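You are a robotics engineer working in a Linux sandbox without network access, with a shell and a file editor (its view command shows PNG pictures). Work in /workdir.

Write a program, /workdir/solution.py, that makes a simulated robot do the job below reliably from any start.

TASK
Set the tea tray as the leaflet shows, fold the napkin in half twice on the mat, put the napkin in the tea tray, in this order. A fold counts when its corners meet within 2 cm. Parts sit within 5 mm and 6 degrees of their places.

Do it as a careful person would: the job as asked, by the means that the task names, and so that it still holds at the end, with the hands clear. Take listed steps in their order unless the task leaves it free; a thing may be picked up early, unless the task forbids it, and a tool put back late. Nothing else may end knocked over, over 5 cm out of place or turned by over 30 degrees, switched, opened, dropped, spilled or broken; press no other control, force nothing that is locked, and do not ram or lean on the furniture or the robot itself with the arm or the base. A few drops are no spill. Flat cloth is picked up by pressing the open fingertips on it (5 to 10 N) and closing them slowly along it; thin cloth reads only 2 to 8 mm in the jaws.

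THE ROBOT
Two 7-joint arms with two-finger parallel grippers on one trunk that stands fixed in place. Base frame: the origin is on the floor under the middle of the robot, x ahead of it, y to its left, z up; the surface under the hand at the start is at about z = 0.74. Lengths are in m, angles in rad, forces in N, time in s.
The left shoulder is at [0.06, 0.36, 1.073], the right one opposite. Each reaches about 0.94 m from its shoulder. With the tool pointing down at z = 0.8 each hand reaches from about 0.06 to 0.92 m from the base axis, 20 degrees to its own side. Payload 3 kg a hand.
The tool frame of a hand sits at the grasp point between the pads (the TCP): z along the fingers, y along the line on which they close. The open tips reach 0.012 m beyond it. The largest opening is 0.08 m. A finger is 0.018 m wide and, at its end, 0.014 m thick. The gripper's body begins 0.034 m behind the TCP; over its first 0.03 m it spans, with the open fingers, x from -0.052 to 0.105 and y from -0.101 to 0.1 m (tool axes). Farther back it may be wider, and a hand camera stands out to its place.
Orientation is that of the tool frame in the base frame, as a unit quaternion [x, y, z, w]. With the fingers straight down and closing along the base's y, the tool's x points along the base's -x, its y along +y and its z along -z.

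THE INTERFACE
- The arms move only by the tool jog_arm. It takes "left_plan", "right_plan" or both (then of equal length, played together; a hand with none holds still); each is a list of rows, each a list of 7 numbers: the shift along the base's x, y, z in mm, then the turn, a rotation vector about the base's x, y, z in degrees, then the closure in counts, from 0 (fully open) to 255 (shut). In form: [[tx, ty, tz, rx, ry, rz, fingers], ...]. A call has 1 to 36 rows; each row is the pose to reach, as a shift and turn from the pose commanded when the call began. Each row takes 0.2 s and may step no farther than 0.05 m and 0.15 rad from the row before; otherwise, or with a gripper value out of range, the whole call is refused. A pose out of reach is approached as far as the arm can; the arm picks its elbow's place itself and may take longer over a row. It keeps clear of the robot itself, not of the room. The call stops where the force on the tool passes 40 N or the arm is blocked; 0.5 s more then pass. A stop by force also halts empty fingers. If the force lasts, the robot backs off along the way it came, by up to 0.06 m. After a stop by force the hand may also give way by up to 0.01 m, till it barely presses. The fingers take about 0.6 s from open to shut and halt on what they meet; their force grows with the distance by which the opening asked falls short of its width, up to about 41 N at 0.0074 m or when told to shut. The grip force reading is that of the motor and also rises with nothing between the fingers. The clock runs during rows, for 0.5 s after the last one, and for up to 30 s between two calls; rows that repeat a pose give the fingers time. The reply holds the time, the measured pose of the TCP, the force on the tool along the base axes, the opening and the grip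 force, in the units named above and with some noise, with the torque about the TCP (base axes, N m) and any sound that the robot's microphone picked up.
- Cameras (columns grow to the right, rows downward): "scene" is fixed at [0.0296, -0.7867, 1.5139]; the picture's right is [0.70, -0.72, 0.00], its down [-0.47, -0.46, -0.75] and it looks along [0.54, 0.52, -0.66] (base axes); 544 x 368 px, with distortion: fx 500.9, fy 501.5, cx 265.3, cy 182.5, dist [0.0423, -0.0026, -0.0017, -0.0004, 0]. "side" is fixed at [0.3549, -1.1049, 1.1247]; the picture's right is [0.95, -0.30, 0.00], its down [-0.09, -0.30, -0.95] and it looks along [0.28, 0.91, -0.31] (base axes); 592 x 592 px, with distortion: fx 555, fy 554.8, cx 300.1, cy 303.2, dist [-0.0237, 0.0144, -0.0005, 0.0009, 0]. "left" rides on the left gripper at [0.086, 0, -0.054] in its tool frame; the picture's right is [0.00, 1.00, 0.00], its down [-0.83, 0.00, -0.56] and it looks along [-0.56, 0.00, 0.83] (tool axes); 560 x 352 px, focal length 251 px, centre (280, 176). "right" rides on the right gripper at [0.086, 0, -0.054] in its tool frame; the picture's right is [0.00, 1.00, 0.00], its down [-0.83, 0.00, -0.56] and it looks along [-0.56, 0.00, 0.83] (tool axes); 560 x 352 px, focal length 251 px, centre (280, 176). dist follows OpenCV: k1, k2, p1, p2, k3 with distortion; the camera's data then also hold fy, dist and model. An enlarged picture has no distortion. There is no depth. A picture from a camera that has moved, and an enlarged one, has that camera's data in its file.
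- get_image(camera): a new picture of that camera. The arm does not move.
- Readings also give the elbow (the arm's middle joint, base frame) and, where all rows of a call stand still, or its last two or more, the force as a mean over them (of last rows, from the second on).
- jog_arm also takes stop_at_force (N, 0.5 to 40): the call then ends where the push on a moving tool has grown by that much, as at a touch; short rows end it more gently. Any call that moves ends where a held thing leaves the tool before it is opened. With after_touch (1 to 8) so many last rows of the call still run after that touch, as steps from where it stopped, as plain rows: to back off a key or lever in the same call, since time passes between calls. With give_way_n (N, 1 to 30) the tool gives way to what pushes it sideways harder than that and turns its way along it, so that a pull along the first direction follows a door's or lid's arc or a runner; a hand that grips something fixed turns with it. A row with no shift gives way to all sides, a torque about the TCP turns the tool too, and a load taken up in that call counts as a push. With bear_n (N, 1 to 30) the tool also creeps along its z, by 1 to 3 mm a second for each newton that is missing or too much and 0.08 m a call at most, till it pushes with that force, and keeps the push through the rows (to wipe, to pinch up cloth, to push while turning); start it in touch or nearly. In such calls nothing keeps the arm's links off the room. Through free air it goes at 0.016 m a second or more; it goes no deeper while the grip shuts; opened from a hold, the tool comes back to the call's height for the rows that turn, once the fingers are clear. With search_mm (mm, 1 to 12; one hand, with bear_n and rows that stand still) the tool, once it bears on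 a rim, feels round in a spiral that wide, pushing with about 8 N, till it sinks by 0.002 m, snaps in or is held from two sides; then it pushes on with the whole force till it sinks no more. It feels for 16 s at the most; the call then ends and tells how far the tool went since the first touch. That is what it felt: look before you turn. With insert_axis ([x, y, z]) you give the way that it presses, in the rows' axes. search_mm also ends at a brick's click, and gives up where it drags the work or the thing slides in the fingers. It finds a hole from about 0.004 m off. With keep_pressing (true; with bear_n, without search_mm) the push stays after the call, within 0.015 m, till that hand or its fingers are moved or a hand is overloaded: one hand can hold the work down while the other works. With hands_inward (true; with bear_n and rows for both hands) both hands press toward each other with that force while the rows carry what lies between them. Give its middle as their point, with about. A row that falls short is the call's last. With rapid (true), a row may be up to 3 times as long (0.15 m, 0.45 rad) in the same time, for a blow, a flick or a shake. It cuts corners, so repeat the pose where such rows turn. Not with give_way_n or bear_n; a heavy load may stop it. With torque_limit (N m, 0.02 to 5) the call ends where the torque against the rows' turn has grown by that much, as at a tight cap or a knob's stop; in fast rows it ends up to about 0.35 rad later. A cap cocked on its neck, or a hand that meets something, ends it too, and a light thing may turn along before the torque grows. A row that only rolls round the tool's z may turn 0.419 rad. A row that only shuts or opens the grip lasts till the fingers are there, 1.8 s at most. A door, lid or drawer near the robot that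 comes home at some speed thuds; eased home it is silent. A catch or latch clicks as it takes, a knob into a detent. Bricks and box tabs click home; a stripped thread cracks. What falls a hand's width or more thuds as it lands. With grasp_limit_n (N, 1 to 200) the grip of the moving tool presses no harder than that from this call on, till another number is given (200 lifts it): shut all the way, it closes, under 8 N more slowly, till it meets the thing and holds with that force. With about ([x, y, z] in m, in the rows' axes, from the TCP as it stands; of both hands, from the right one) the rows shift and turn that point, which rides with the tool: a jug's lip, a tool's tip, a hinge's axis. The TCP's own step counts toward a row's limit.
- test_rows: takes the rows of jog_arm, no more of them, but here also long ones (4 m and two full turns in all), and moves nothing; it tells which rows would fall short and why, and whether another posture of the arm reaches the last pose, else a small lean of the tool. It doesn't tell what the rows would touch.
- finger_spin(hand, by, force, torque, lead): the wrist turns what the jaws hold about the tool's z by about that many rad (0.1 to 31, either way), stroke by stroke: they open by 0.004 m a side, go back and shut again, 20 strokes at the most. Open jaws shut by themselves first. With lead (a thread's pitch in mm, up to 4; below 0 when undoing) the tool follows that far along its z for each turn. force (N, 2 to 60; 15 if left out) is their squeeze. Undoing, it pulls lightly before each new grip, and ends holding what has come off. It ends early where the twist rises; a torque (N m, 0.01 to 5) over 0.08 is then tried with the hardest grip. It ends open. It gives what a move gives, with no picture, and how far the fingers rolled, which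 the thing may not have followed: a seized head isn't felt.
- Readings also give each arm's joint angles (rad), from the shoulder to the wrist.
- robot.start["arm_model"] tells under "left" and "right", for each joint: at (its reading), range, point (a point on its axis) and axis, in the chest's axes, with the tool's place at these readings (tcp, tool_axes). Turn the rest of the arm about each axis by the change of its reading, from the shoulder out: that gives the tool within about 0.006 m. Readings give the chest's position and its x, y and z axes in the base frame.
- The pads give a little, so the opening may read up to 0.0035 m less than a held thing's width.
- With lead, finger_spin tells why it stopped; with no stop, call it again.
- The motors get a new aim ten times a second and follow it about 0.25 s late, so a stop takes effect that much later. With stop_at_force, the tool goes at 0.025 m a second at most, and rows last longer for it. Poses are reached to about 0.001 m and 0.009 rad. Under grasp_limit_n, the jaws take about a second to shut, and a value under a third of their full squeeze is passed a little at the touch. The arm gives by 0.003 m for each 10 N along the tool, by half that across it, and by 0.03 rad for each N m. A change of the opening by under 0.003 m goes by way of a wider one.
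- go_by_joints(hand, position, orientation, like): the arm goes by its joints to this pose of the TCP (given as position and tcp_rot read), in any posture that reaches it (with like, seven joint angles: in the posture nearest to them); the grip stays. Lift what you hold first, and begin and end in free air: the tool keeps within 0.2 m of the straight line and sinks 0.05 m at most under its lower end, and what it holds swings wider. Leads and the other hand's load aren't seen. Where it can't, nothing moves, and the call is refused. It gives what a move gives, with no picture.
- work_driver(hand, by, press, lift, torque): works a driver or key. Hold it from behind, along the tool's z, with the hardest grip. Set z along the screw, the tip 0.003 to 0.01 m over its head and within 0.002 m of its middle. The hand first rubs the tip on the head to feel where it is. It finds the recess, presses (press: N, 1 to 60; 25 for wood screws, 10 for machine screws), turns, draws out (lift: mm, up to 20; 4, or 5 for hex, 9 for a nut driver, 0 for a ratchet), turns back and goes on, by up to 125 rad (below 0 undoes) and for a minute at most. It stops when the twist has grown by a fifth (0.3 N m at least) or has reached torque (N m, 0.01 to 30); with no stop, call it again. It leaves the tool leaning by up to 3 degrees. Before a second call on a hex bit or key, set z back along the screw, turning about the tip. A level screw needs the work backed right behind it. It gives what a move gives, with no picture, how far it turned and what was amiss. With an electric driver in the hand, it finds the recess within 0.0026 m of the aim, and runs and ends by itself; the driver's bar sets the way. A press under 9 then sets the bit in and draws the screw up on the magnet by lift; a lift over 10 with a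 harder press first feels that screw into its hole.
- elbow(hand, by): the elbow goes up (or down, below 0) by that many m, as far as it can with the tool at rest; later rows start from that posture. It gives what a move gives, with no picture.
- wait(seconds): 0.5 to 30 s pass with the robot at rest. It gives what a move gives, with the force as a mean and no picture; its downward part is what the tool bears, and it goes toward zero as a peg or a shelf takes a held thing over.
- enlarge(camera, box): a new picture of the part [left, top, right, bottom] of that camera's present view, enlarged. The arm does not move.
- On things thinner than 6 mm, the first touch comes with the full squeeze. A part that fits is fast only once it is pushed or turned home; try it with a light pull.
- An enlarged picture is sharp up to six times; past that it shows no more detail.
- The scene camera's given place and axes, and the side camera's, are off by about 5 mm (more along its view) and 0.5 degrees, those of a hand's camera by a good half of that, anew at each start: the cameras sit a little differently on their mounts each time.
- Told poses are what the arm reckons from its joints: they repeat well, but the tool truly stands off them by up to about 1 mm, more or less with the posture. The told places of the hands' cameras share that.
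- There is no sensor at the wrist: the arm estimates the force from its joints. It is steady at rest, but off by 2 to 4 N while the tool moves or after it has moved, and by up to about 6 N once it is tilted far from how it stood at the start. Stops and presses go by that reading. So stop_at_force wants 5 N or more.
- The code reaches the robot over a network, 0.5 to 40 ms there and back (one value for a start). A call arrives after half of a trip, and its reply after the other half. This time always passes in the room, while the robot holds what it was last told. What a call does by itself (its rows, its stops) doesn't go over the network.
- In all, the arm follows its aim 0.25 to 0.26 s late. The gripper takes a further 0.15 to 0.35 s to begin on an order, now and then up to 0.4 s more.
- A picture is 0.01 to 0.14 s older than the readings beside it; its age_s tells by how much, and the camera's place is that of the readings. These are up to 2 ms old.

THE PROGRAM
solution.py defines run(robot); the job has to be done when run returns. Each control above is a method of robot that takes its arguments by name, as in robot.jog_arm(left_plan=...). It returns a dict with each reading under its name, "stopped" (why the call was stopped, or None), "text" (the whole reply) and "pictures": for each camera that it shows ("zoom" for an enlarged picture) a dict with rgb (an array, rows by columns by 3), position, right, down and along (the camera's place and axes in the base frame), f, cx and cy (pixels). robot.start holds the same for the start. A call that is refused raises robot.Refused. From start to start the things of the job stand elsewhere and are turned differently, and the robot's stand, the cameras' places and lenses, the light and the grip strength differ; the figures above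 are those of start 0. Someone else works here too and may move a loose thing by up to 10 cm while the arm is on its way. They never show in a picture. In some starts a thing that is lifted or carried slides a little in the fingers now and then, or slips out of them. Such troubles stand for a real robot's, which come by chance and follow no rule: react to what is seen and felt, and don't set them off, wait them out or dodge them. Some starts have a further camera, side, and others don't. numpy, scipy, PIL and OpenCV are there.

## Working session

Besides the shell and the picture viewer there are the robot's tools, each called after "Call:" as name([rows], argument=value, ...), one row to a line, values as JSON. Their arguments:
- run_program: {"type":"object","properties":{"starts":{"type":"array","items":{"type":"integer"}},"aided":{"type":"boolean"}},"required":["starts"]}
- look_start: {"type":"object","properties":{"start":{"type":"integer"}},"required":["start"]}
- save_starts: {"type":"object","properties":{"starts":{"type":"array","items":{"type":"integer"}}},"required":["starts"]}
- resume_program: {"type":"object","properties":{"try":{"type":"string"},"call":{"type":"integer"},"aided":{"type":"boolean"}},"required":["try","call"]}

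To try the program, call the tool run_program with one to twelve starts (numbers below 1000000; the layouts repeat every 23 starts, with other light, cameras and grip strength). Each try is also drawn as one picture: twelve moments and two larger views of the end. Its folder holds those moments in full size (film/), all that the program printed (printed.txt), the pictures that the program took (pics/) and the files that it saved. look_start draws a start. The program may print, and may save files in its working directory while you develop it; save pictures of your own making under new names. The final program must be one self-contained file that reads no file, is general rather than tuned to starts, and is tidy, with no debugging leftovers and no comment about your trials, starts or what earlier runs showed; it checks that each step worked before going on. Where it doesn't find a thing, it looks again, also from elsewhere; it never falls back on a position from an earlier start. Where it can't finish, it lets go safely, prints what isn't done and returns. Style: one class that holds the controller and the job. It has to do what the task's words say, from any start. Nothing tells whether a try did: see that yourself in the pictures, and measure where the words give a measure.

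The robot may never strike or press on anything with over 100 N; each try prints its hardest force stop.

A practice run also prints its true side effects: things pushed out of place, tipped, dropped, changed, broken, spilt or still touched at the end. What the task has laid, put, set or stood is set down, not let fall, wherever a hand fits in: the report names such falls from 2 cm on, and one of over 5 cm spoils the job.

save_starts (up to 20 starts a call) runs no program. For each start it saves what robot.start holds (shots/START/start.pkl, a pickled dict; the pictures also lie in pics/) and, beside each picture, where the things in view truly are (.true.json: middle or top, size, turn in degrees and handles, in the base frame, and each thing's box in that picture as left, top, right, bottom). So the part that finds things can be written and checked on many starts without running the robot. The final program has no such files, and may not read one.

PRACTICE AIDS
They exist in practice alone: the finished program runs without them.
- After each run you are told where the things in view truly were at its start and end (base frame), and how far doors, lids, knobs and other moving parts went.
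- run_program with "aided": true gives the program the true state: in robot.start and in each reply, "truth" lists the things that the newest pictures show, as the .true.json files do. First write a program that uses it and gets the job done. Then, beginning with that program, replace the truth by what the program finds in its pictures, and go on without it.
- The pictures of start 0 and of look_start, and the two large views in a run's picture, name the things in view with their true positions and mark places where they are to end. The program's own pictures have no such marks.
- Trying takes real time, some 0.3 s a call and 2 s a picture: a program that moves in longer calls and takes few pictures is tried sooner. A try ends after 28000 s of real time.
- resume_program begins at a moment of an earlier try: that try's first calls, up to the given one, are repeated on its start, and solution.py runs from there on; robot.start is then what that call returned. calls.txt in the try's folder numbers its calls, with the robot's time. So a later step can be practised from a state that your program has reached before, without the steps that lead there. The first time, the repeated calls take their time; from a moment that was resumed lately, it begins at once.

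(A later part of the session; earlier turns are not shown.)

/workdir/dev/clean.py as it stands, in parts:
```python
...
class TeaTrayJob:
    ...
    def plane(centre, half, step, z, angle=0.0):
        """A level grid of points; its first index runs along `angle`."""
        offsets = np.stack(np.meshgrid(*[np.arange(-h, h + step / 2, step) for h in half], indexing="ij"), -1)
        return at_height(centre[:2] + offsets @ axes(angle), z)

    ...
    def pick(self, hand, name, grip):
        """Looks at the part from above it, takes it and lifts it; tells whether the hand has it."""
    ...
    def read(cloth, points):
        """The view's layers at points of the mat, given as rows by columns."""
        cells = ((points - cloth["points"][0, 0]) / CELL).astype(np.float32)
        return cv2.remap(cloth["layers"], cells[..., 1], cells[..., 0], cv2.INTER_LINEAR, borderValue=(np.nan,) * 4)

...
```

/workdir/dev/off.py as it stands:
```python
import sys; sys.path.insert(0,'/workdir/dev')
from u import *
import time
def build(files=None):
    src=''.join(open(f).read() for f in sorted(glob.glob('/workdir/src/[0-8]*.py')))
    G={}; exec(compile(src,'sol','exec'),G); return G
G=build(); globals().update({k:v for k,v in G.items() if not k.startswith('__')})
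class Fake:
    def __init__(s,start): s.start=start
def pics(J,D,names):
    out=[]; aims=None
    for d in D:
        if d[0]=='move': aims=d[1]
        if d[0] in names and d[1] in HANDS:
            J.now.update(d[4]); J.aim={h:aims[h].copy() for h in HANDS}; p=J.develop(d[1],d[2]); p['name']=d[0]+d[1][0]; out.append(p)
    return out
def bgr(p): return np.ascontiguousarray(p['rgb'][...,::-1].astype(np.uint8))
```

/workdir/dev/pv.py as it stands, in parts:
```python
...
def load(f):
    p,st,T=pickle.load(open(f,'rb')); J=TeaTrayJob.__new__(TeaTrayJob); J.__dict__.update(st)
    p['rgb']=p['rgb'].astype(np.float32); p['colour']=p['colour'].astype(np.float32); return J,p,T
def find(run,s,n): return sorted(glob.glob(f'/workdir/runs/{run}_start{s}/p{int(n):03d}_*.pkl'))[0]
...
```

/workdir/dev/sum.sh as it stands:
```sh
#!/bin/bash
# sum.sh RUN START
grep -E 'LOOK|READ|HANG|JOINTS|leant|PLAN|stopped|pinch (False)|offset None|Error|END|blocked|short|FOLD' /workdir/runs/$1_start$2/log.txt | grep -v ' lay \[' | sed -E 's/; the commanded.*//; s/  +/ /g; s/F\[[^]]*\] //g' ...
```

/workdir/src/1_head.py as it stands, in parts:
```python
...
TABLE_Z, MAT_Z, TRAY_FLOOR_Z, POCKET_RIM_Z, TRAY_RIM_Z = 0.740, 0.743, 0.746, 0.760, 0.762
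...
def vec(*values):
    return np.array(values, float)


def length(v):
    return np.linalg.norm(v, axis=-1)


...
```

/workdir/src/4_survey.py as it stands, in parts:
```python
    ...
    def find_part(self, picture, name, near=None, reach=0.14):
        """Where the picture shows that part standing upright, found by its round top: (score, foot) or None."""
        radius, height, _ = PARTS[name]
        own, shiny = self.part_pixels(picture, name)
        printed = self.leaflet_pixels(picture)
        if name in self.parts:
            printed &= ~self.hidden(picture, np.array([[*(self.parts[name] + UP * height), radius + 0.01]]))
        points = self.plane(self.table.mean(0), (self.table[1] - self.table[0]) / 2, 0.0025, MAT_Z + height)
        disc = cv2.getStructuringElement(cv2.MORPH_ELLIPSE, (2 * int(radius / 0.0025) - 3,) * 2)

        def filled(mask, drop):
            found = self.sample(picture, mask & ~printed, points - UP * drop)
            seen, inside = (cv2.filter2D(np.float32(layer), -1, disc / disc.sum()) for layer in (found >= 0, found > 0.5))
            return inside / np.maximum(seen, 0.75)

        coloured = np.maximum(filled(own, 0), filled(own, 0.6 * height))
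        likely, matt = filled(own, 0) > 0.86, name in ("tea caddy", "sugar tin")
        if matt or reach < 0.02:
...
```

Call:
run_program(starts=[0,1,2,3,5,9,10,12,16,19,20,21], aided=true)

```text
start 0: the program ran to its end; ended at 527 s after 282 calls; force stops 0; side effects: none; picture: runs/054_start0/film.png
truly, at the start (base frame, m): tea tray middle [0.597, -0.429, 0.751], turned 28.0 degrees; tea caddy middle [0.768, 0.355, 0.776], turned -107.0 degrees; sugar tin middle [0.587, 0.372, 0.767], turned 173.0 degrees; milk powder tin middle [0.488, 0.379, 0.765], turned 177.0 degrees; enamel cup middle [0.672, 0.409, 0.771], turned 69.0 degrees; napkin middle [0.58, 0.03, 0.762], its own corners [[0.534, 0.124, 0.744], [0.552, 0.016, 0.744], [0.627, 0.014, 0.773], [0.614, 0.112, 0.747]], 24% lying open; mat top [0.57, 0.045, 0.743], turned -90.0 degrees; tea tray top [0.564, -0.446, 0.746], turned 28.0 degrees; tea tray leaflet middle [0.925, -0.056, 0.873], turned -87.0 degrees
truly, at the end (base frame, m): tea tray middle [0.597, -0.429, 0.751], turned 28.0 degrees; tea caddy middle [0.648, -0.29, 0.782], turned -106.0 degrees; sugar tin middle [0.676, -0.351, 0.773], turned 173.0 degrees; milk powder tin middle [0.705, -0.407, 0.771], turned -146.0 degrees; enamel cup middle [0.736, -0.465, 0.777], turned 107.0 degrees; napkin middle [0.568, 0.078, 0.746], its own corners [[0.744, 0.101, 0.744], [0.72, 0.063, 0.747], [0.515, -0.063, 0.749], [0.465, -0.059, 0.753]], 48% lying open; mat top [0.57, 0.045, 0.743], turned -90.0 degrees; tea tray top [0.564, -0.446, 0.746], turned 28.0 degrees; tea tray leaflet middle [0.925, -0.056, 0.873], turned -87.0 degrees

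start 1: the program ran to its end; ended at 193 s after 140 calls; force stops 0; side effects: none; picture: runs/054_start1/film.png
truly, at the start (base frame, m): tea tray middle [0.684, 0.454, 0.751], turned -78.0 degrees; tea caddy middle [0.867, -0.374, 0.776], turned -127.0 degrees; sugar tin middle [0.777, -0.448, 0.767], turned 17.0 degrees; milk powder tin middle [0.691, -0.345, 0.765], turned 46.0 degrees; enamel cup middle [0.564, -0.432, 0.771], turned 130.0 degrees; napkin middle [0.728, -0.033, 0.761], its own corners [[0.774, -0.114, 0.745], [0.736, -0.011, 0.744], [0.603, 0.085, 0.745], [0.727, -0.104, 0.744]], 29% lying open; mat top [0.73, -0.045, 0.743], turned 90.0 degrees; tea tray top [0.676, 0.492, 0.746], turned -78.0 degrees; tea tray leaflet middle [0.378, 0.017, 0.873], turned 91.0 degrees
truly, at the end (base frame, m): tea tray middle [0.684, 0.454, 0.751], turned -78.0 degrees; tea caddy middle [0.802, 0.368, 0.782], turned -141.0 degrees; sugar tin middle [0.739, 0.355, 0.773], turned 55.0 degrees; milk powder tin middle [0.678, 0.343, 0.771], turned 68.0 degrees; enamel cup middle [0.564, -0.432, 0.771], turned 130.0 degrees; napkin middle [0.728, -0.033, 0.761], its own corners [[0.774, -0.114, 0.745], [0.736, -0.011, 0.744], [0.603, 0.085, 0.745], [0.727, -0.104, 0.744]], 29% lying open; mat top [0.73, -0.045, 0.743], turned 90.0 degrees; tea tray top [0.676, 0.492, 0.746], turned -78.0 degrees
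RuntimeError('the enamel cup is not in its pocket')

start 2: the program ran to its end; ended at 656 s after 311 calls; force stops 0; side effects: none; picture: runs/054_start2/film.png
truly, at the start (base frame, m): tea tray middle [0.731, 0.409, 0.751], turned -26.0 degrees; tea caddy middle [0.552, -0.464, 0.776], turned 92.0 degrees; sugar tin middle [0.766, -0.436, 0.767], turned 144.0 degrees; milk powder tin middle [0.892, -0.476, 0.765], turned 69.0 degrees; enamel cup middle [0.677, -0.463, 0.771], turned -82.0 degrees; napkin middle [0.714, -0.052, 0.762], its own corners [[0.793, -0.143, 0.744], [0.757, -0.035, 0.744], [0.72, 0.043, 0.749], [0.647, -0.117, 0.744]], 28% lying open; mat top [0.73, -0.095, 0.743], turned 90.0 degrees; tea tray top [0.697, 0.425, 0.746], turned -26.0 degrees; tea tray leaflet middle [0.416, -0.03, 0.873], turned 91.0 degrees
truly, at the end (base frame, m): tea tray middle [0.731, 0.408, 0.751], turned -26.0 degrees; tea caddy middle [0.871, 0.45, 0.782], turned -164.0 degrees; sugar tin middle [0.843, 0.39, 0.773], turned 144.0 degrees; milk powder tin middle [0.815, 0.334, 0.771], turned 174.0 degrees; enamel cup middle [0.785, 0.273, 0.777], turned -97.0 degrees; napkin middle [0.699, -0.063, 0.746], its own corners [[0.759, -0.221, 0.744], [0.533, 0.008, 0.744], [0.538, -0.011, 0.749], [0.754, -0.222, 0.751]], 48% lying open; mat top [0.73, -0.095, 0.743], turned 90.0 degrees; tea tray top [0.697, 0.425, 0.746], turned -26.0 degrees; tea tray leaflet middle [0.415, -0.032, 0.873], turned 92.0 degrees

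start 3: the program ran to its end; ended at 180 s after 104 calls; force stops 0; side effects: none; picture: runs/054_start3/film.png
truly, at the start (base frame, m): tea tray middle [0.44, -0.398, 0.751], turned 165.0 degrees; tea caddy middle [0.376, 0.415, 0.776], turned 141.0 degrees; sugar tin middle [0.282, 0.432, 0.767], turned -170.0 degrees; milk powder tin middle [0.479, 0.425, 0.765], turned -119.0 degrees; enamel cup middle [0.625, 0.362, 0.771], turned 33.0 degrees; napkin middle [0.421, 0.071, 0.76], its own corners [[0.376, 0.168, 0.772], [0.395, 0.063, 0.744], [0.468, 0.043, 0.774], [0.491, 0.142, 0.744]], 24% lying open; tea tray top [0.477, -0.408, 0.746], turned 165.0 degrees; tea tray leaflet middle [0.74, 0.064, 0.873], turned -95.0 degrees
truly, at the end (base frame, m): tea tray middle [0.42, -0.401, 0.751], turned 164.0 degrees; tea caddy middle [0.298, -0.473, 0.782], turned 95.0 degrees; sugar tin middle [0.256, 0.486, 0.768], turned -164.0 degrees; milk powder tin middle [0.479, 0.425, 0.765], turned -119.0 degrees; enamel cup middle [0.625, 0.362, 0.771], turned 33.0 degrees; napkin middle [0.421, 0.071, 0.76], its own corners [[0.376, 0.168, 0.772], [0.395, 0.063, 0.744], [0.468, 0.043, 0.774], [0.491, 0.142, 0.744]], 24% lying open; mat top [0.42, 0.095, 0.743], turned -90.0 degrees; tea tray top [0.456, -0.412, 0.746], turned 164.0 degrees
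RuntimeError('the sugar tin is not in its pocket')

start 5: the program ran to its end; ended at 196 s after 141 calls; force stops 0; side effects: none; picture: runs/054_start5/film.png
truly, at the start (base frame, m): tea tray middle [0.637, 0.391, 0.751], turned 179.0 degrees; tea caddy middle [0.519, -0.362, 0.776], turned -153.0 degrees; sugar tin middle [0.727, -0.33, 0.767], turned 19.0 degrees; milk powder tin middle [0.916, -0.387, 0.765], turned 103.0 degrees; enamel cup middle [0.696, -0.436, 0.771], turned 84.0 degrees; napkin middle [0.742, -0.022, 0.762], its own corners [[0.837, -0.035, 0.748], [0.761, 0.011, 0.743], [0.693, 0.004, 0.777], [0.753, -0.072, 0.744]], 25% lying open; tea tray top [0.675, 0.391, 0.746], turned 179.0 degrees; tea tray leaflet middle [0.393, -0.007, 0.873], turned 98.0 degrees
truly, at the end (base frame, m): tea tray middle [0.637, 0.391, 0.751], turned 179.0 degrees; tea caddy middle [0.53, 0.296, 0.782], turned -153.0 degrees; sugar tin middle [0.531, 0.361, 0.773], turned 116.0 degrees; milk powder tin middle [0.532, 0.424, 0.771], turned -176.0 degrees; enamel cup middle [0.696, -0.436, 0.771], turned 84.0 degrees; napkin middle [0.742, -0.022, 0.762], its own corners [[0.837, -0.035, 0.748], [0.761, 0.011, 0.743], [0.693, 0.004, 0.777], [0.753, -0.072, 0.744]], 25% lying open; mat top [0.73, -0.045, 0.743], turned 90.0 degrees; tea tray top [0.675, 0.391, 0.746], turned 179.0 degrees
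RuntimeError('the enamel cup is not in its pocket')

start 9: the program ran to its end; ended at 223 s after 147 calls; force stops 0; side effects: none; picture: runs/054_start9/film.png
truly, at the start (base frame, m): tea tray middle [0.512, -0.371, 0.751], turned -162.0 degrees; tea caddy middle [0.826, 0.295, 0.776], turned -46.0 degrees; sugar tin middle [0.432, 0.463, 0.767], turned 3.0 degrees; milk powder tin middle [0.66, 0.414, 0.765], turned -51.0 degrees; enamel cup middle [0.539, 0.498, 0.771], turned 101.0 degrees; napkin middle [0.502, 0.113, 0.76], its own corners [[0.448, 0.207, 0.744], [0.479, 0.094, 0.744], [0.543, -0.033, 0.744], [0.547, 0.193, 0.744]], 31% lying open; mat top [0.52, 0.095, 0.743], turned -90.0 degrees; tea tray top [0.548, -0.36, 0.746], turned -162.0 degrees; tea tray leaflet middle [0.849, -0.033, 0.873], turned -99.0 degrees
truly, at the end (base frame, m): tea tray middle [0.515, -0.373, 0.751], turned -163.0 degrees; tea caddy middle [0.443, -0.5, 0.782], turned -54.0 degrees; sugar tin middle [0.424, -0.437, 0.773], turned 54.0 degrees; milk powder tin middle [0.402, -0.376, 0.771], turned -29.0 degrees; enamel cup middle [0.479, -0.097, 0.774], turned 101.0 degrees; napkin middle [0.502, 0.113, 0.76], its own corners [[0.448, 0.207, 0.744], [0.479, 0.094, 0.744], [0.543, -0.033, 0.744], [0.547, 0.193, 0.744]], 31% lying open; mat top [0.52, 0.095, 0.743], turned -90.0 degrees; tea tray top [0.551, -0.362, 0.746], turned -163.0 degrees; tea tray leaflet middle [0.849, -0.033, 0.873], turned -99.0 degrees
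RuntimeError('the enamel cup is not in its pocket')

start 10: the program ran to its end; ended at 198 s after 140 calls; force stops 0; side effects: none; picture: runs/054_start10/film.png
truly, at the start (base frame, m): tea tray middle [0.68, -0.398, 0.751], turned -83.0 degrees; tea caddy middle [0.859, 0.368, 0.776], turned 49.0 degrees; sugar tin middle [0.7, 0.322, 0.767], turned 26.0 degrees; milk powder tin middle [0.553, 0.413, 0.765], turned 97.0 degrees; enamel cup middle [0.709, 0.435, 0.771], turned 96.0 degrees; napkin middle [0.694, 0.019, 0.763], its own corners [[0.615, 0.078, 0.753], [0.672, -0.026, 0.744], [0.82, -0.076, 0.745], [0.682, 0.105, 0.745]], 29% lying open; mat top [0.67, 0.045, 0.743], turned -90.0 degrees; tea tray top [0.676, -0.36, 0.746], turned -83.0 degrees; tea tray leaflet middle [0.998, -0.202, 0.873], turned -94.0 degrees
truly, at the end (base frame, m): tea tray middle [0.681, -0.398, 0.751], turned -83.0 degrees; tea caddy middle [0.792, -0.491, 0.782], turned 49.0 degrees; sugar tin middle [0.727, -0.498, 0.773], turned 27.0 degrees; milk powder tin middle [0.663, -0.507, 0.771], turned 99.0 degrees; enamel cup middle [0.709, 0.435, 0.771], turned 96.0 degrees; napkin middle [0.694, 0.019, 0.763], its own corners [[0.615, 0.078, 0.753], [0.672, -0.026, 0.744], [0.82, -0.076, 0.745], [0.682, 0.105, 0.745]], 29% lying open; mat top [0.67, 0.045, 0.743], turned -90.0 degrees; tea tray top [0.676, -0.36, 0.746], turned -83.0 degrees
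RuntimeError('the enamel cup is not in its pocket')

start 12: the program ran to its end; ended at 485 s after 252 calls; force stops 1, the hardest at 40 N; side effects: none; picture: runs/054_start12/film.png
truly, at the start (base frame, m): tea tray middle [0.538, -0.429, 0.751], turned 173.0 degrees; tea caddy middle [0.767, 0.29, 0.776], turned -11.0 degrees; sugar tin middle [0.332, 0.351, 0.767], turned 143.0 degrees; milk powder tin middle [0.381, 0.45, 0.765], turned 150.0 degrees; enamel cup middle [0.498, 0.413, 0.771], turned -53.0 degrees; napkin middle [0.47, -0.009, 0.762], its own corners [[0.446, 0.087, 0.744], [0.443, -0.019, 0.744], [0.497, -0.168, 0.744], [0.514, 0.058, 0.744]], 28% lying open; mat top [0.47, 0.045, 0.743], turned -90.0 degrees; tea tray top [0.576, -0.434, 0.746], turned 173.0 degrees; tea tray leaflet middle [0.805, -0.039, 0.873], turned -92.0 degrees
truly, at the end (base frame, m): tea tray middle [0.538, -0.429, 0.751], turned 173.0 degrees; tea caddy middle [0.419, -0.512, 0.782], turned -11.0 degrees; sugar tin middle [0.428, -0.449, 0.773], turned -127.0 degrees; milk powder tin middle [0.435, -0.385, 0.771], turned 149.0 degrees; enamel cup middle [0.445, -0.319, 0.777], turned 0.0 degrees; napkin middle [0.474, 0.076, 0.746], its own corners [[0.404, 0.24, 0.75], [0.401, 0.215, 0.746], [0.38, -0.06, 0.746], [0.404, -0.092, 0.751]], 48% lying open; mat top [0.47, 0.045, 0.743], turned -90.0 degrees; tea tray top [0.576, -0.434, 0.746], turned 173.0 degrees; tea tray leaflet middle [0.805, -0.039, 0.873], turned -92.0 degrees

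start 16: the program ran to its end; ended at 215 s after 141 calls; force stops 0; side effects: none; picture: runs/054_start16/film.png
truly, at the start (base frame, m): tea tray middle [0.69, 0.423, 0.751], turned -111.0 degrees; tea caddy middle [0.543, -0.36, 0.776], turned -133.0 degrees; sugar tin middle [0.873, -0.379, 0.767], turned -111.0 degrees; milk powder tin middle [0.638, -0.333, 0.765], turned -53.0 degrees; enamel cup middle [0.726, -0.443, 0.771], turned 105.0 degrees; napkin middle [0.754, -0.08, 0.76], its own corners [[0.759, -0.162, 0.748], [0.778, -0.063, 0.743], [0.75, 0.057, 0.744], [0.673, -0.167, 0.744]], 31% lying open; mat top [0.73, -0.045, 0.743], turned 90.0 degrees; tea tray top [0.704, 0.458, 0.746], turned -111.0 degrees; tea tray leaflet middle [0.384, 0.138, 0.873], turned 88.0 degrees
truly, at the end (base frame, m): tea tray middle [0.693, 0.423, 0.751], turned -112.0 degrees; tea caddy middle [0.745, 0.287, 0.782], turned -133.0 degrees; sugar tin middle [0.684, 0.31, 0.773], turned -110.0 degrees; milk powder tin middle [0.625, 0.334, 0.771], turned -54.0 degrees; enamel cup middle [0.726, -0.443, 0.771], turned 105.0 degrees; napkin middle [0.754, -0.08, 0.76], its own corners [[0.759, -0.162, 0.748], [0.778, -0.063, 0.743], [0.75, 0.057, 0.744], [0.673, -0.167, 0.744]], 31% lying open; mat top [0.73, -0.045, 0.743], turned 90.0 degrees; tea tray top [0.707, 0.458, 0.746], turned -112.0 degrees; tea tray leaflet middle [0.384, 0.138, 0.873], turned 88.0 degrees
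RuntimeError('the enamel cup is not in its pocket')

start 19: the program ran to its end; ended at 1107 s after 458 calls; force stops 3, the hardest at 40 N; side effects: none; picture: runs/054_start19/film.png
truly, at the start (base frame, m): tea tray middle [0.695, 0.275, 0.751], turned -62.0 degrees; tea caddy middle [0.602, -0.6, 0.776], turned -168.0 degrees; sugar tin middle [0.632, -0.511, 0.767], turned -45.0 degrees; milk powder tin middle [0.77, -0.599, 0.765], turned -48.0 degrees; enamel cup middle [0.862, -0.587, 0.771], turned -15.0 degrees; napkin middle [0.73, -0.207, 0.76], its own corners [[0.764, -0.284, 0.745], [0.755, -0.18, 0.744], [0.682, -0.069, 0.744], [0.686, -0.287, 0.744]], 30% lying open; mat top [0.73, -0.195, 0.743], turned 90.0 degrees; tea tray top [0.678, 0.309, 0.746], turned -62.0 degrees; tea tray leaflet middle [0.373, -0.061, 0.873], turned 89.0 degrees
truly, at the end (base frame, m): tea tray middle [0.696, 0.275, 0.751], turned -63.0 degrees; tea caddy middle [0.833, 0.226, 0.789], turned -168.0 degrees; sugar tin middle [0.773, 0.195, 0.773], turned -44.0 degrees; milk powder tin middle [0.72, 0.165, 0.771], turned -11.0 degrees; enamel cup middle [0.658, 0.134, 0.777], turned 21.0 degrees; napkin middle [0.691, -0.2, 0.746], its own corners [[0.802, -0.295, 0.744], [0.83, -0.031, 0.744], [0.503, -0.052, 0.741], [0.605, -0.344, 0.744]], 83% lying open; mat top [0.73, -0.195, 0.743], turned 90.0 degrees; tea tray top [0.679, 0.308, 0.746], turned -63.0 degrees; tea tray leaflet middle [0.363, -0.059, 0.873], turned 91.0 degrees
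RuntimeError('the napkin could not be spread out')

start 20: the program ran to its end; ended at 943 s after 426 calls; force stops 3, the hardest at 40 N; side effects: none; picture: runs/054_start20/film.png
truly, at the start (base frame, m): tea tray middle [0.715, 0.281, 0.751], turned 28.0 degrees; tea caddy middle [0.829, -0.496, 0.776], turned 180.0 degrees; sugar tin middle [0.895, -0.574, 0.767], turned -169.0 degrees; milk powder tin middle [0.754, -0.525, 0.765], turned 163.0 degrees; enamel cup middle [0.79, -0.62, 0.771], turned -112.0 degrees; napkin middle [0.724, -0.12, 0.761], its own corners [[0.758, -0.211, 0.76], [0.76, -0.106, 0.744], [0.712, 0.041, 0.744], [0.663, -0.187, 0.744]], 30% lying open; mat top [0.73, -0.195, 0.743], turned 90.0 degrees; tea tray top [0.682, 0.264, 0.746], turned 28.0 degrees; tea tray leaflet middle [0.366, -0.138, 0.873], turned 89.0 degrees
truly, at the end (base frame, m): tea tray middle [0.716, 0.281, 0.751], turned 28.0 degrees; tea caddy middle [0.764, 0.419, 0.782], turned 180.0 degrees; sugar tin middle [0.793, 0.362, 0.773], turned 131.0 degrees; milk powder tin middle [0.823, 0.303, 0.771], turned 161.0 degrees; enamel cup middle [0.855, 0.245, 0.777], turned -45.0 degrees; napkin middle [0.674, -0.076, 0.744], its own corners [[0.825, -0.241, 0.744], [0.806, 0.063, 0.741], [0.571, 0.084, 0.741], [0.539, -0.218, 0.743]], 84% lying open; mat top [0.73, -0.195, 0.743], turned 90.0 degrees; tea tray top [0.682, 0.264, 0.746], turned 28.0 degrees; tea tray leaflet middle [0.366, -0.138, 0.873], turned 89.0 degrees
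RuntimeError('the napkin could not be spread out')

start 21: the program ran to its end; ended at 507 s after 242 calls; force stops 1, the hardest at 40 N; side effects: none; picture: runs/054_start21/film.png
truly, at the start (base frame, m): tea tray middle [0.687, 0.353, 0.751], turned 158.0 degrees; tea caddy middle [0.527, -0.487, 0.776], turned -28.0 degrees; sugar tin middle [0.714, -0.503, 0.767], turned -19.0 degrees; milk powder tin middle [0.841, -0.55, 0.765], turned 166.0 degrees; enamel cup middle [0.719, -0.422, 0.771], turned -174.0 degrees; napkin middle [0.751, -0.171, 0.761], its own corners [[0.81, -0.255, 0.744], [0.8, -0.148, 0.744], [0.73, -0.128, 0.789], [0.709, -0.276, 0.744]], 28% lying open; mat top [0.73, -0.145, 0.743], turned 90.0 degrees; tea tray top [0.722, 0.339, 0.746], turned 158.0 degrees; tea tray leaflet middle [0.421, -0.066, 0.873], turned 88.0 degrees
truly, at the end (base frame, m): tea tray middle [0.689, 0.353, 0.751], turned 157.0 degrees; tea caddy middle [0.553, 0.302, 0.782], turned -28.0 degrees; sugar tin middle [0.576, 0.365, 0.773], turned 112.0 degrees; milk powder tin middle [0.602, 0.422, 0.771], turned 161.0 degrees; enamel cup middle [0.628, 0.481, 0.777], turned -175.0 degrees; napkin middle [0.7, -0.087, 0.745], its own corners [[0.771, -0.255, 0.745], [0.533, -0.017, 0.745], [0.531, -0.028, 0.751], [0.767, -0.26, 0.745]], 51% lying open; mat top [0.73, -0.145, 0.743], turned 90.0 degrees; tea tray top [0.724, 0.338, 0.746], turned 157.0 degrees; tea tray leaflet middle [0.423, -0.066, 0.873], turned 89.0 degrees
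```

```bash
cd /workdir; grep -v ' pic ' runs/054_start1/log.txt | sed -n '/seat \[enamel/,$p' | cut -c1-150 | head -12; echo; grep -v ' pic ' runs/054_start3/log.txt | sed -n '/seat \[sugar/,$p' | cut -c1-170 | head -24; echo;  grep -v ' pic ' runs/054_start9/log.txt | sed -n '/seat \[enamel/,$p' | cut -c1-150 | head -22
```

```text
 141.7 #91   seat [enamel cup] 
 141.7 #91     pick [right, enamel cup, [0.5632, -0.4314, 0.782, 45.0, -10.6066, -10.6066, 79.0]] 
            -> pick False
 144.2 #93     search [1] 
 148.6 #99     pick [right, enamel cup, [0.5636, -0.4328, 0.782, 52.5, -9.1314, -11.9003, 79.0]] 
            -> pick False
 152.8 #101     search [3] 
 156.8 #107     pick [right, enamel cup, [0.5638, -0.4313, 0.782, 37.5, -11.9003, -9.1314, 79.0]] 
            -> pick False
 161.0 #109     search [5] 
 165.6 #115     pick [right, enamel cup, [0.5637, -0.4316, 0.782, 45.0, -10.6066, -10.6066, 79.0]] 
            -> pick False

 121.1 #55   seat [sugar tin] 
 121.1 #55     pick [left, sugar tin, [0.2865, 0.4338, 0.775, -15.0, -24.1481, 6.4705, 71.0]] 
                . l[0.2845, 0.4314, 0.7754] F[1.1, 1.9, -0.7] w0.0 g17.1 
            -> pick False
 131.7 #62     pick [left, sugar tin, [0.284, 0.4319, 0.775, -7.5, -24.7861, 3.2632, 71.0]] 
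            -> pick False
 133.6 #64     pick [left, sugar tin, [0.2628, 0.4842, 0.775, -7.5, -24.7861, 3.2632, 71.0]] 
            -> pick False
 135.1 #66     search [3] 
 140.1 #72     pick [left, sugar tin, [0.267, 0.4811, 0.775, -7.5, -24.7861, 3.2632, 71.0]] 
            -> pick False
 146.0 #74     pick [left, sugar tin, [0.2628, 0.5032, 0.779, -30.0, -25.9808, 15.0, 71.0]] 
            -> pick False
 147.9 #76     search [6] 
 152.2 #82     search [7] 
 157.9 #88     pick [left, sugar tin, [0.264, 0.4595, 0.775, 22.5, -23.097, -9.5671, 71.0]] 
            -> pick False
 163.7 #90     search [9] 
 168.4 #96     search [10] 
 174.1 #102     pick [left, sugar tin, [0.2628, 0.4853, 0.775, -7.5, -24.7861, 3.2632, 71.0]] 
            -> pick False
  File "solution.py", line 1630, in run
    try: job.run()
         ~~~~~~~^^

 158.1 #93   seat [enamel cup] 
 158.1 #93     pick [left, enamel cup, [0.539, 0.4988, 0.782, -45.0, 0.0, -0.0, 79.0]] 
                . l[0.5384, 0.4992, 0.7816] F[1.9, -0.3, -0.4] w0.0574 g22.8 
            -> pick True
 166.6 #99     put [left, enamel cup, [0.0200, 0.0000], [0.478, -0.096, 0.743]] 
                . l[0.4781, -0.0962, 0.7845] F[0.8, 1.3, -0.1] w0.0574 g22.2 touch
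 174.6 #102       release [left, enamel cup, [0.478, -0.096, 0.743]] 
 177.2 #105     pick [right, enamel cup, [0.478, -0.096, 0.793, 45.0, -10.6066, -10.6066, 79.0]] 
            -> pick False
 180.6 #107     search [2] 
 185.4 #113     pick [right, enamel cup, [0.4792, -0.0966, 0.793, -37.5, -7.9335, 6.0876, 79.0]] 
            -> pick False
 189.4 #115     search [4] 
 194.1 #121     pick [right, enamel cup, [0.4799, -0.0975, 0.793, 37.5, -11.9003, -9.1314, 79.0]] 
            -> pick False
 198.3 #123     search [6] 
 202.5 #129     pick [right, enamel cup, [0.4796, -0.0971, 0.793, -37.5, -7.9335, 6.0876, 79.0]] 
            -> pick False
 206.4 #131     search [8] 
 210.4 #137     pick [right, enamel cup, [0.4793, -0.0968, 0.793, -37.5, -7.9335, 6.0876, 79.0]] 
            -> pick False
 214.4 #139     search [10] 
```

```bash
cd /workdir; for s in 0 2 12 21; do echo == $s; dev/sum.sh 054 $s 190 | sed -E 's/ mid.*//; s/site \[[^]]*\] //' | grep -v END | awk '/FOLD/{printf " %s\n",$0;next} /LOOK/{printf "%s",$0;next} {print}' | tail -9; done
```

```text
== 0
 382.9 #228 LOOK p65 area 0.94 0.96 0.97 0.75 0.80 [305 336 333 320] [452 464]  FOLD dists [308, 309, 325, 337, 442, 461] open 0.9
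 396.3 #236 LOOK p66 area 1.00 0.97 0.92 0.65 0.93 [312 339 337 325] [469 460]  FOLD dists [313, 320, 321, 338, 455, 459] open 0.95
 409.8 #244 LOOK p67 area 0.98 0.98 0.98 0.71 0.40 [326 335 335 323] [460 473]  FOLD dists [308, 320, 327, 334, 443, 468] open 0.95
 421.8 #251 LOOK p68 area 1.04 0.82 0.98 0.64 0.94 [337 350 340 328] [480 478]  FOLD dists [321, 322, 334, 337, 456, 472] open 1.0
 PLAN first cost 0.32 r [ 0.567 -0.08 ] 86>30 t0 L0 l [0.586 0.209] -94>-150 t0 L0
 459.6 #264 LOOK p71 area 0.51 0.75 0.95 0.92 0.97 [155 331 167 337] [366 377]  FOLD dists [2, 7, 326, 326, 333, 333] open 0.5
 READ [[-3.0, -1.0, 4.8, 0.9], [-3.4, 0.6, -15.1, 0.9]] true [[[4, -5], [8, -11]], [[3, 1], [0, 1]]]
 PLAN second cost 0.06 l [0.533 0.145] -61>-75 t-4 L12 r [0.607 0.011] 119>105 t21 L21
 -> pinch False
== 2
 529.4 #267 LOOK p54 area 1.00 0.96 0.92 0.97 0.94 [342 333 334 301] [475 451]  FOLD dists [274, 321, 332, 333, 414, 473] open 0.96
 542.6 #276 LOOK p56 area 0.96 0.96 0.93 0.95 0.81 [329 328 322 308] [457 453]  FOLD dists [269, 317, 323, 325, 416, 454] open 0.92
 PLAN first cost 2.97 l [0.738 0.02 ] -86>-45 t0 L0 r [ 0.771 -0.26 ] -91>-45 t0 L12
 JOINTS go_by_joints right [0.6, 0.3, -0.5, 1.6, 0.7, 1.2, 1.5] [-0.0, 0.3, 0.3, 1.6, 0.5, 1.1, 1.7] None
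 JOINTS go_by_joints left [-0.9, -0.7, 0.8, 2.4, 0.5, 1.3, -1.1] [-0.3, -0.5, 0.3, 2.4, 0.1, 1.2, -0.8] None
 589.9 #291 LOOK p59 area 0.51 0.98 0.95 0.92 0.97 [165 329 167 334] [374 368]  FOLD dists [2, 7, 331, 332, 332, 333] open 0.5
 READ [[-2.4, 0.0, 6.3, 0.9], [-2.1, 0.0, 1.1, 0.9]] true [[[4, -2], [2, -1]], [[11, 3], [4, 1]]]
 PLAN second cost 0.74 l [ 0.747 -0.01 ] -136>-90 t4 L12 r [ 0.636 -0.116] 44>90 t16 L21
 -> pinch False
== 12
 JOINTS go_by_joints right [-0.4, 0.2, 0.7, 1.8, 0.4, 1.5, 1.1] [0.1, 0.1, 0.3, 1.8, 0.4, 1.5, 1.0] None
 364.9 #211 LOOK p60 area 0.99 0.96 0.84 0.92 0.94 [328 328 332 331] [456 476]  FOLD dists [321, 327, 330, 330, 455, 470] open 0.96
 JOINTS go_by_joints right [0.4, 0.5, 0.4, 1.2, -0.3, 2.0, -0.3] [0.7, 0.5, 0.0, 1.2, -0.2, 1.9, -0.4] None
 381.3 #220 LOOK p61 area 1.01 0.96 0.86 0.92 0.94 [332 334 337 333] [474 471]  FOLD dists [328, 333, 333, 335, 465, 474] open 0.99
 PLAN first cost 0.56 l [0.498 0.095] -86>-90 t0 L0 r [ 0.516 -0.19 ] 95>90 t-12 L12
 416.3 #233 LOOK p64 area 0.52 0.97 0.94 0.99 0.96 [329 165 337 167] [373 372]  FOLD dists [4, 7, 332, 332, 336, 336] open 0.51
 READ [[-3.4, -2.4, -1.3, 0.9], [-2.8, 0.9, 1.8, 0.9]] true [[[1, -1], [7, -5]], [[-1, 1], [3, 1]]]
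 PLAN second cost 2.27 l [0.548 0.076] -180>-90 t20 L20 r [0.394 0.075] 0>90 t21 L21
 -> pinch False
== 21
 436.1 #212 LOOK p53 area 0.86 0.58 0.40 0.91 0.63 [331 284 295 311] [406 457]  FOLD dists [283, 291, 293, 316, 392, 443] open 0.84
 452.8 #220 LOOK p54 area 0.95 0.70 0.86 0.89 0.82 [337 319 325 305] [470 440]  FOLD dists [296, 297, 317, 320, 425, 445] open 0.93
 470.6 #229 LOOK p56 area 0.98 0.79 0.83 0.89 0.97 [327 325 327 336] [457 473]  FOLD dists [318, 322, 324, 327, 443, 470] open 0.91
 PLAN first cost 5.60 l [0.671 0.17 ] -94>-45 t-12 L12 r [ 0.671 -0.106] -93>-45 t-12 L22
 . l[0.6457, 0.0653, 0.7643] w0.0022 g38.1 r[0.84, -0.1273, 0.7638] w0.0018 g38.3 the right upper arm leant on something, up to 15 N
 . l[0.6459, 0.0652, 0.7658] w0.0461 g0.0 r[0.8407, -0.1291, 0.7654] w0.0461 g0.1 the right upper arm leant on something, up to 13 N
 507.2 #242 LOOK p59 area 0.52 0.97 0.95 0.69 0.98 [164 331 166 337] [371 374]  FOLD dists [6, 11, 330, 331, 337, 337] open 0.51
 READ [[-0.9, -2.1, 3.9, 0.8], [-3.1, 1.2, -1.4, 0.9]] true [[[12, 3], [2, -3]], [[6, 3], [0, 3]]]
 NOPLAN second 1
```

```bash
cd /workdir; grep -E 'pic p.*_pick' runs/054_start1/log.txt | tail -6 | head -2; grep -E 'pic p.*_pick' runs/054_start9/log.txt | tail -6 | head -2;  grep -E 'pic p.*_pick' runs/054_start3/log.txt | tail -6; sed -n '/seat \[sugar/,$p' runs/054_start3/log.txt | head -8 | cut -c1-200
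```

```text
                pic p024_seat_pick right 
                pic p029_seat_pick right 
                pic p026_seat_pick right 
                pic p031_seat_pick right 
                pic p017_seat_pick left 
                pic p018_seat_pick left 
                pic p023_seat_pick left 
                pic p024_seat_pick left 
                pic p033_seat_pick left 
                pic p042_seat_pick left 
 121.1 #55   seat [sugar tin] 
 121.1 #55     pick [left, sugar tin, [0.2865, 0.4338, 0.775, -15.0, -24.1481, 6.4705, 71.0]] 
                pic p016_seat_pick left 
                . l[0.2845, 0.4314, 0.7754] F[1.1, 1.9, -0.7] w0.0 g17.1 
            -> pick False
 131.7 #62     pick [left, sugar tin, [0.284, 0.4319, 0.775, -7.5, -24.7861, 3.2632, 71.0]] 
                pic p017_seat_pick left 
            -> pick False
```

```bash
cd /workdir/dev; python3 pv.py 054 3 0.8 1:24 9:26 3:16,17,18,24; grep -n -B1 -A3 'call 5[6-9]\|^ *5[6-9]\|^ *6[01]' ../runs/054_start3/calls.txt | cut -c1-200 | head -12
```

```text
55-55 121.1 s get_image
56:56 123.6 s jog_arm
57:57 123.6 s get_image
58:58 125.5 s jog_arm
59:59 127.1 s jog_arm
60:60 128.7 s jog_arm
61:61 130.4 s jog_arm
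62-62 131.7 s jog_arm
63-63 133.6 s jog_arm
64-64 133.6 s get_image
```

View /workdir/dev/a.png

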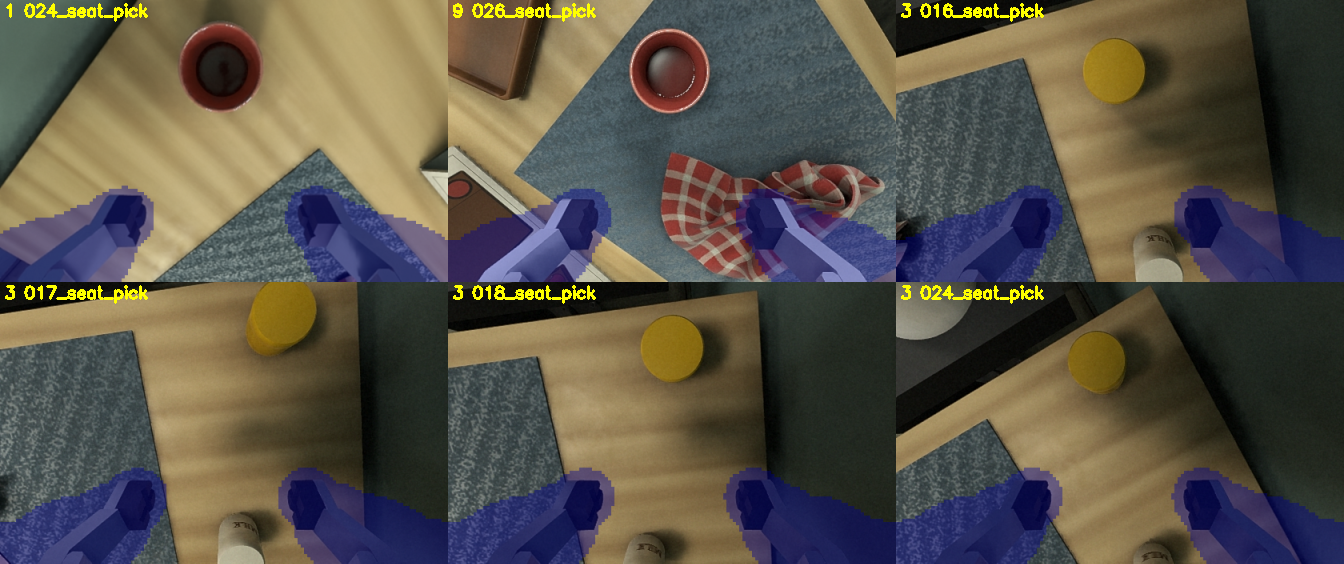

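```bash
cd /workdir; python3 - <<'E'
p='src/4_survey.py'; s=open(p).read()
s=s.replace('''        points = self.plane(self.table.mean(0), (self.table[1] - self.table[0]) / 2, 0.0025, MAT_Z + height)
        disc = cv2.getStructuringElement(cv2.MORPH_ELLIPSE, (2 * int(radius / 0.0025) - 3,) * 2)
''','''        points = self.plane(self.table.mean(0), (self.table[1] - self.table[0]) / 2 + 0.03, 0.0025, MAT_Z + height)
        spans = length(self.plane(vec(0, 0), (0.025, 0.025), 0.0025, 0))
        disc = (spans < radius - 0.0045) & (spans >= (0.018 if name == "enamel cup" else 0))
''')
open(p,'w').write(s)
E
cd dev; python3 - <<'E'
from pv import *
for s,n,name in ((1,24,'enamel cup'),(9,26,'enamel cup'),(9,31,'enamel cup'),(3,17,'sugar tin'),(3,18,'sugar tin'),(3,24,'sugar tin')):
    J,p,T=load(find('054',s,n)); print(s,n,J.find_part(p,name,J.parts[name]),T[name]['middle'] if 'middle' in T[name] else T[name])
for s in (5,10,16):
    f=sorted(glob.glob(f'/workdir/runs/054_start{s}/p*pick.pkl'))[-1]; J,p,T=load(f); print(s,J.find_part(p,'enamel cup',J.parts['enamel cup']))
E
for s in 0 2 12; do sed -n '/PLAN second/,$p' ../runs/054_start$s/log.txt | grep -E ' \. |pinch' | sed -E 's/ +/ /g' | cut -c1-210; done
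```

```text
1 24 (np.float64(0.9932134201129278), array([ 0.5639, -0.431 ,  0.74  ])) {'name': 'enamel cup', 'centre': [0.564, -0.432, 0.771], 'size': [0.059, 0.058, 0.062], 'yaw': 130.0, 'tilt': 0, 'foot_top_z': [0.74, 0.802]}
9 26 (np.float64(0.9982503714660803), array([ 0.4797, -0.0981,  0.743 ])) {'name': 'enamel cup', 'centre': [0.479, -0.097, 0.774], 'size': [0.059, 0.058, 0.062], 'yaw': 101.0, 'tilt': 0, 'foot_top_z': [0.743, 0.805]}
9 31 (np.float64(0.9977538424233595), array([ 0.4791, -0.0968,  0.743 ])) {'name': 'enamel cup', 'centre': [0.479, -0.097, 0.774], 'size': [0.059, 0.058, 0.062], 'yaw': 101.0, 'tilt': 0, 'foot_top_z': [0.743, 0.805]}
3 17 (np.float64(0.9243197128176689), array([0.2586, 0.484 , 0.74  ])) {'name': 'sugar tin', 'centre': [0.256, 0.486, 0.768], 'size': [0.051, 0.051, 0.055], 'yaw': -164.0, 'tilt': 0, 'foot_top_z': [0.74, 0.795]}
3 18 (np.float64(0.983201764523983), array([0.2575, 0.4863, 0.74  ])) {'name': 'sugar tin', 'centre': [0.256, 0.486, 0.768], 'size': [0.051, 0.051, 0.055], 'yaw': -164.0, 'tilt': 0, 'foot_top_z': [0.74, 0.795]}
3 24 (np.float64(0.9786739461123943), array([0.2575, 0.4856, 0.74  ])) {'name': 'sugar tin', 'centre': [0.256, 0.486, 0.768], 'size': [0.051, 0.051, 0.055], 'yaw': -164.0, 'tilt': 0, 'foot_top_z': [0.74, 0.795]}
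5 (np.float64(0.9959402643144131), array([ 0.6973, -0.4368,  0.74  ]))
10 (np.float64(0.9952505653103193), array([0.7079, 0.4321, 0.74  ]))
16 (np.float64(0.9976530311008295), array([ 0.7251, -0.4425,  0.74  ]))
 . l[0.5325, 0.1456, 0.8526] F[-1.0, 0.0, 1.2] w0.0436 g0.0 r[0.607, 0.0104, 0.8524] F[1.0, 1.0, 1.3] w0.045 g0.0 hardest press of base, trunk or arm so far: 46 N
 464.8 #267 pinch [{left:[0.5331, 0.1419, 0.758, -60.7782, -1.9528, 3.4909, 44.0], right:[0.6065, 0.011, 0.758, 119.2218, -10.252, 18.3275, 44.0]}, {left:[0.0, 0.0], right:[0.0, 0.0]}, set(), 0.0030] 
 . l[0.5336, 0.1413, 0.7678] F[1.5, 2.2, 1.7] w0.0436 g0.0 r[0.6074, 0.0119, 0.7699] F[1.5, 1.0, 0.2] w0.045 g0.1 hardest press of base, trunk or arm so far: 46 N
 . l[0.5327, 0.1422, 0.7577] F[1.0, 2.1, 2.2] w0.0436 g0.0 hardest press of base, trunk or arm so far: 46 N / touch
 . r[0.6067, 0.0113, 0.7594] F[0.5, 0.6, 1.1] w0.0421 g0.3 hardest press of base, trunk or arm so far: 46 N / touch
 . l[0.5336, 0.1421, 0.7575] F[0.5, 1.4, 6.8] w0.009 g17.2 r[0.6066, 0.0108, 0.7591] F[3.1, 1.2, 6.7] w0.0018 g41.2 hardest press of base, trunk or arm so far: 46 N
 . r[0.6066, 0.0108, 0.7592] F[1.5, 0.8, 3.9] w0.0493 g0.0 hardest press of base, trunk or arm so far: 46 N
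 . r[0.6061, 0.0109, 0.7689] F[0.3, 0.6, 1.2] w0.0493 g0.1 hardest press of base, trunk or arm so far: 46 N
 . r[0.6069, 0.0115, 0.7593] F[-0.5, 1.3, 2.0] w0.0493 g0.2 hardest press of base, trunk or arm so far: 46 N / touch
 . r[0.6074, 0.0116, 0.7588] F[-0.5, 0.4, 7.7] w0.0018 g40.9 hardest press of base, trunk or arm so far: 46 N
 . r[0.6067, 0.0109, 0.7591] F[-0.6, -0.8, 6.3] w0.054 g0.1 hardest press of base, trunk or arm so far: 46 N
 . r[0.6067, 0.0117, 0.7684] F[0.1, 1.4, 0.9] w0.0544 g0.0 hardest press of base, trunk or arm so far: 46 N
 . r[0.606, 0.0104, 0.7592] F[0.4, 0.9, 1.2] w0.0443 g0.5 hardest press of base, trunk or arm so far: 46 N / touch
 . r[0.6069, 0.0106, 0.7587] F[-2.1, -0.7, 9.0] w0.0018 g28.0 hardest press of base, trunk or arm so far: 46 N
 . r[0.6066, 0.0108, 0.7589] F[1.3, 2.0, 5.1] w0.059 g0.0 hardest press of base, trunk or arm so far: 46 N
 -> pinch False
 . l[0.5335, 0.1425, 0.7579] F[0.3, 1.6, 1.8] w0.0464 g0.0 r[0.6065, 0.0103, 0.7591] F[0.8, 1.8, 1.0] w0.0457 g0.1 hardest press of base, trunk or arm so far: 46 N
 . l[0.5331, 0.142, 0.8463] F[-0.1, 1.4, 2.4] w0.0464 g0.0 r[0.607, 0.0104, 0.8503] F[0.8, 1.3, 1.2] w0.0457 g0.1 hardest press of base, trunk or arm so far: 46 N
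 595.4 #294 pinch [{left:[0.7471, -0.0128, 0.758, -135.6272, -2.8592, -2.7973, 44.0], right:[0.6369, -0.1152, 0.758, 44.3728, 11.4369, 11.1892, 44.0]}, {left:[0.0, -0.0], right:[0.0, -0.0]}, set(), 0.0030] 
 . l[0.7473, -0.0135, 0.7579] F[0.5, -1.3, 2.2] w0.0441 g0.1 touch
 . r[0.6375, -0.1154, 0.7594] F[1.8, -0.3, -1.4] w0.0441 g0.1 touch
 . l[0.7479, -0.0137, 0.7577] F[2.1, -0.4, 6.4] w0.0016 g35.2 r[0.6369, -0.1142, 0.7593] F[1.7, 0.2, 6.9] w0.002 g34.9 
 . l[0.7466, -0.0121, 0.7582] F[0.4, -0.9, 1.6] w0.0394 g0.1 touch
 . r[0.638, -0.1153, 0.7593] F[2.0, -0.3, -2.3] w0.0491 g0.3 touch
 . l[0.7476, -0.0126, 0.758] F[-0.9, -0.8, 6.1] w0.002 g34.7 r[0.6374, -0.1146, 0.759] F[-0.1, 1.1, 7.7] w0.002 g34.7 
 . l[0.7486, -0.0127, 0.7579] F[-0.3, -0.8, 1.8] w0.0538 g0.1 touch
 . r[0.637, -0.1157, 0.7589] F[0.4, -0.8, -1.3] w0.0538 g0.0 touch
 . l[0.7498, -0.0133, 0.7579] F[-1.1, -1.8, 8.0] w0.002 g22.5 r[0.6375, -0.1153, 0.7585] F[0.3, -0.9, 6.2] w0.002 g25.4 
 -> pinch False
 424.0 #236 pinch [{left:[0.5468, 0.0756, 0.758, -179.8285, -19.9999, -0.0599, 44.0], right:[0.3953, 0.0775, 0.758, 0.1715, 20.9999, 0.0629, 44.0]}, {left:[0.0, -0.0], right:[0.0, -0.0]}, set(), 0.0030] 
 . l[0.5475, 0.0751, 0.7584] F[1.3, -0.5, -1.2] w0.0418 g0.2 touch
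 . r[0.3948, 0.0779, 0.7597] F[-0.2, 0.6, 1.7] w0.0409 g0.0 touch
 . l[0.5486, 0.0745, 0.7582] F[1.5, 2.4, 10.2] w0.0016 g44.3 r[0.3954, 0.0779, 0.7591] F[1.6, 0.5, 6.9] w0.002 g44.2 
 . l[0.547, 0.0756, 0.7587] F[-0.8, 1.5, -1.3] w0.049 g0.0 touch
 . r[0.3953, 0.0782, 0.7595] F[0.6, 1.0, 4.6] w0.0488 g0.0 touch
 . l[0.5486, 0.0755, 0.7585] F[-0.1, 3.0, 6.8] w0.0065 g5.1 r[0.3954, 0.0772, 0.7595] F[-1.0, 0.2, 5.3] w0.002 g32.2 
 . r[0.3955, 0.0772, 0.7596] F[-0.2, 1.5, 4.2] w0.054 g0.3 touch
 . r[0.3955, 0.0773, 0.7593] F[-0.2, -2.1, 9.6] w0.0016 g43.6 
 -> pinch False
```

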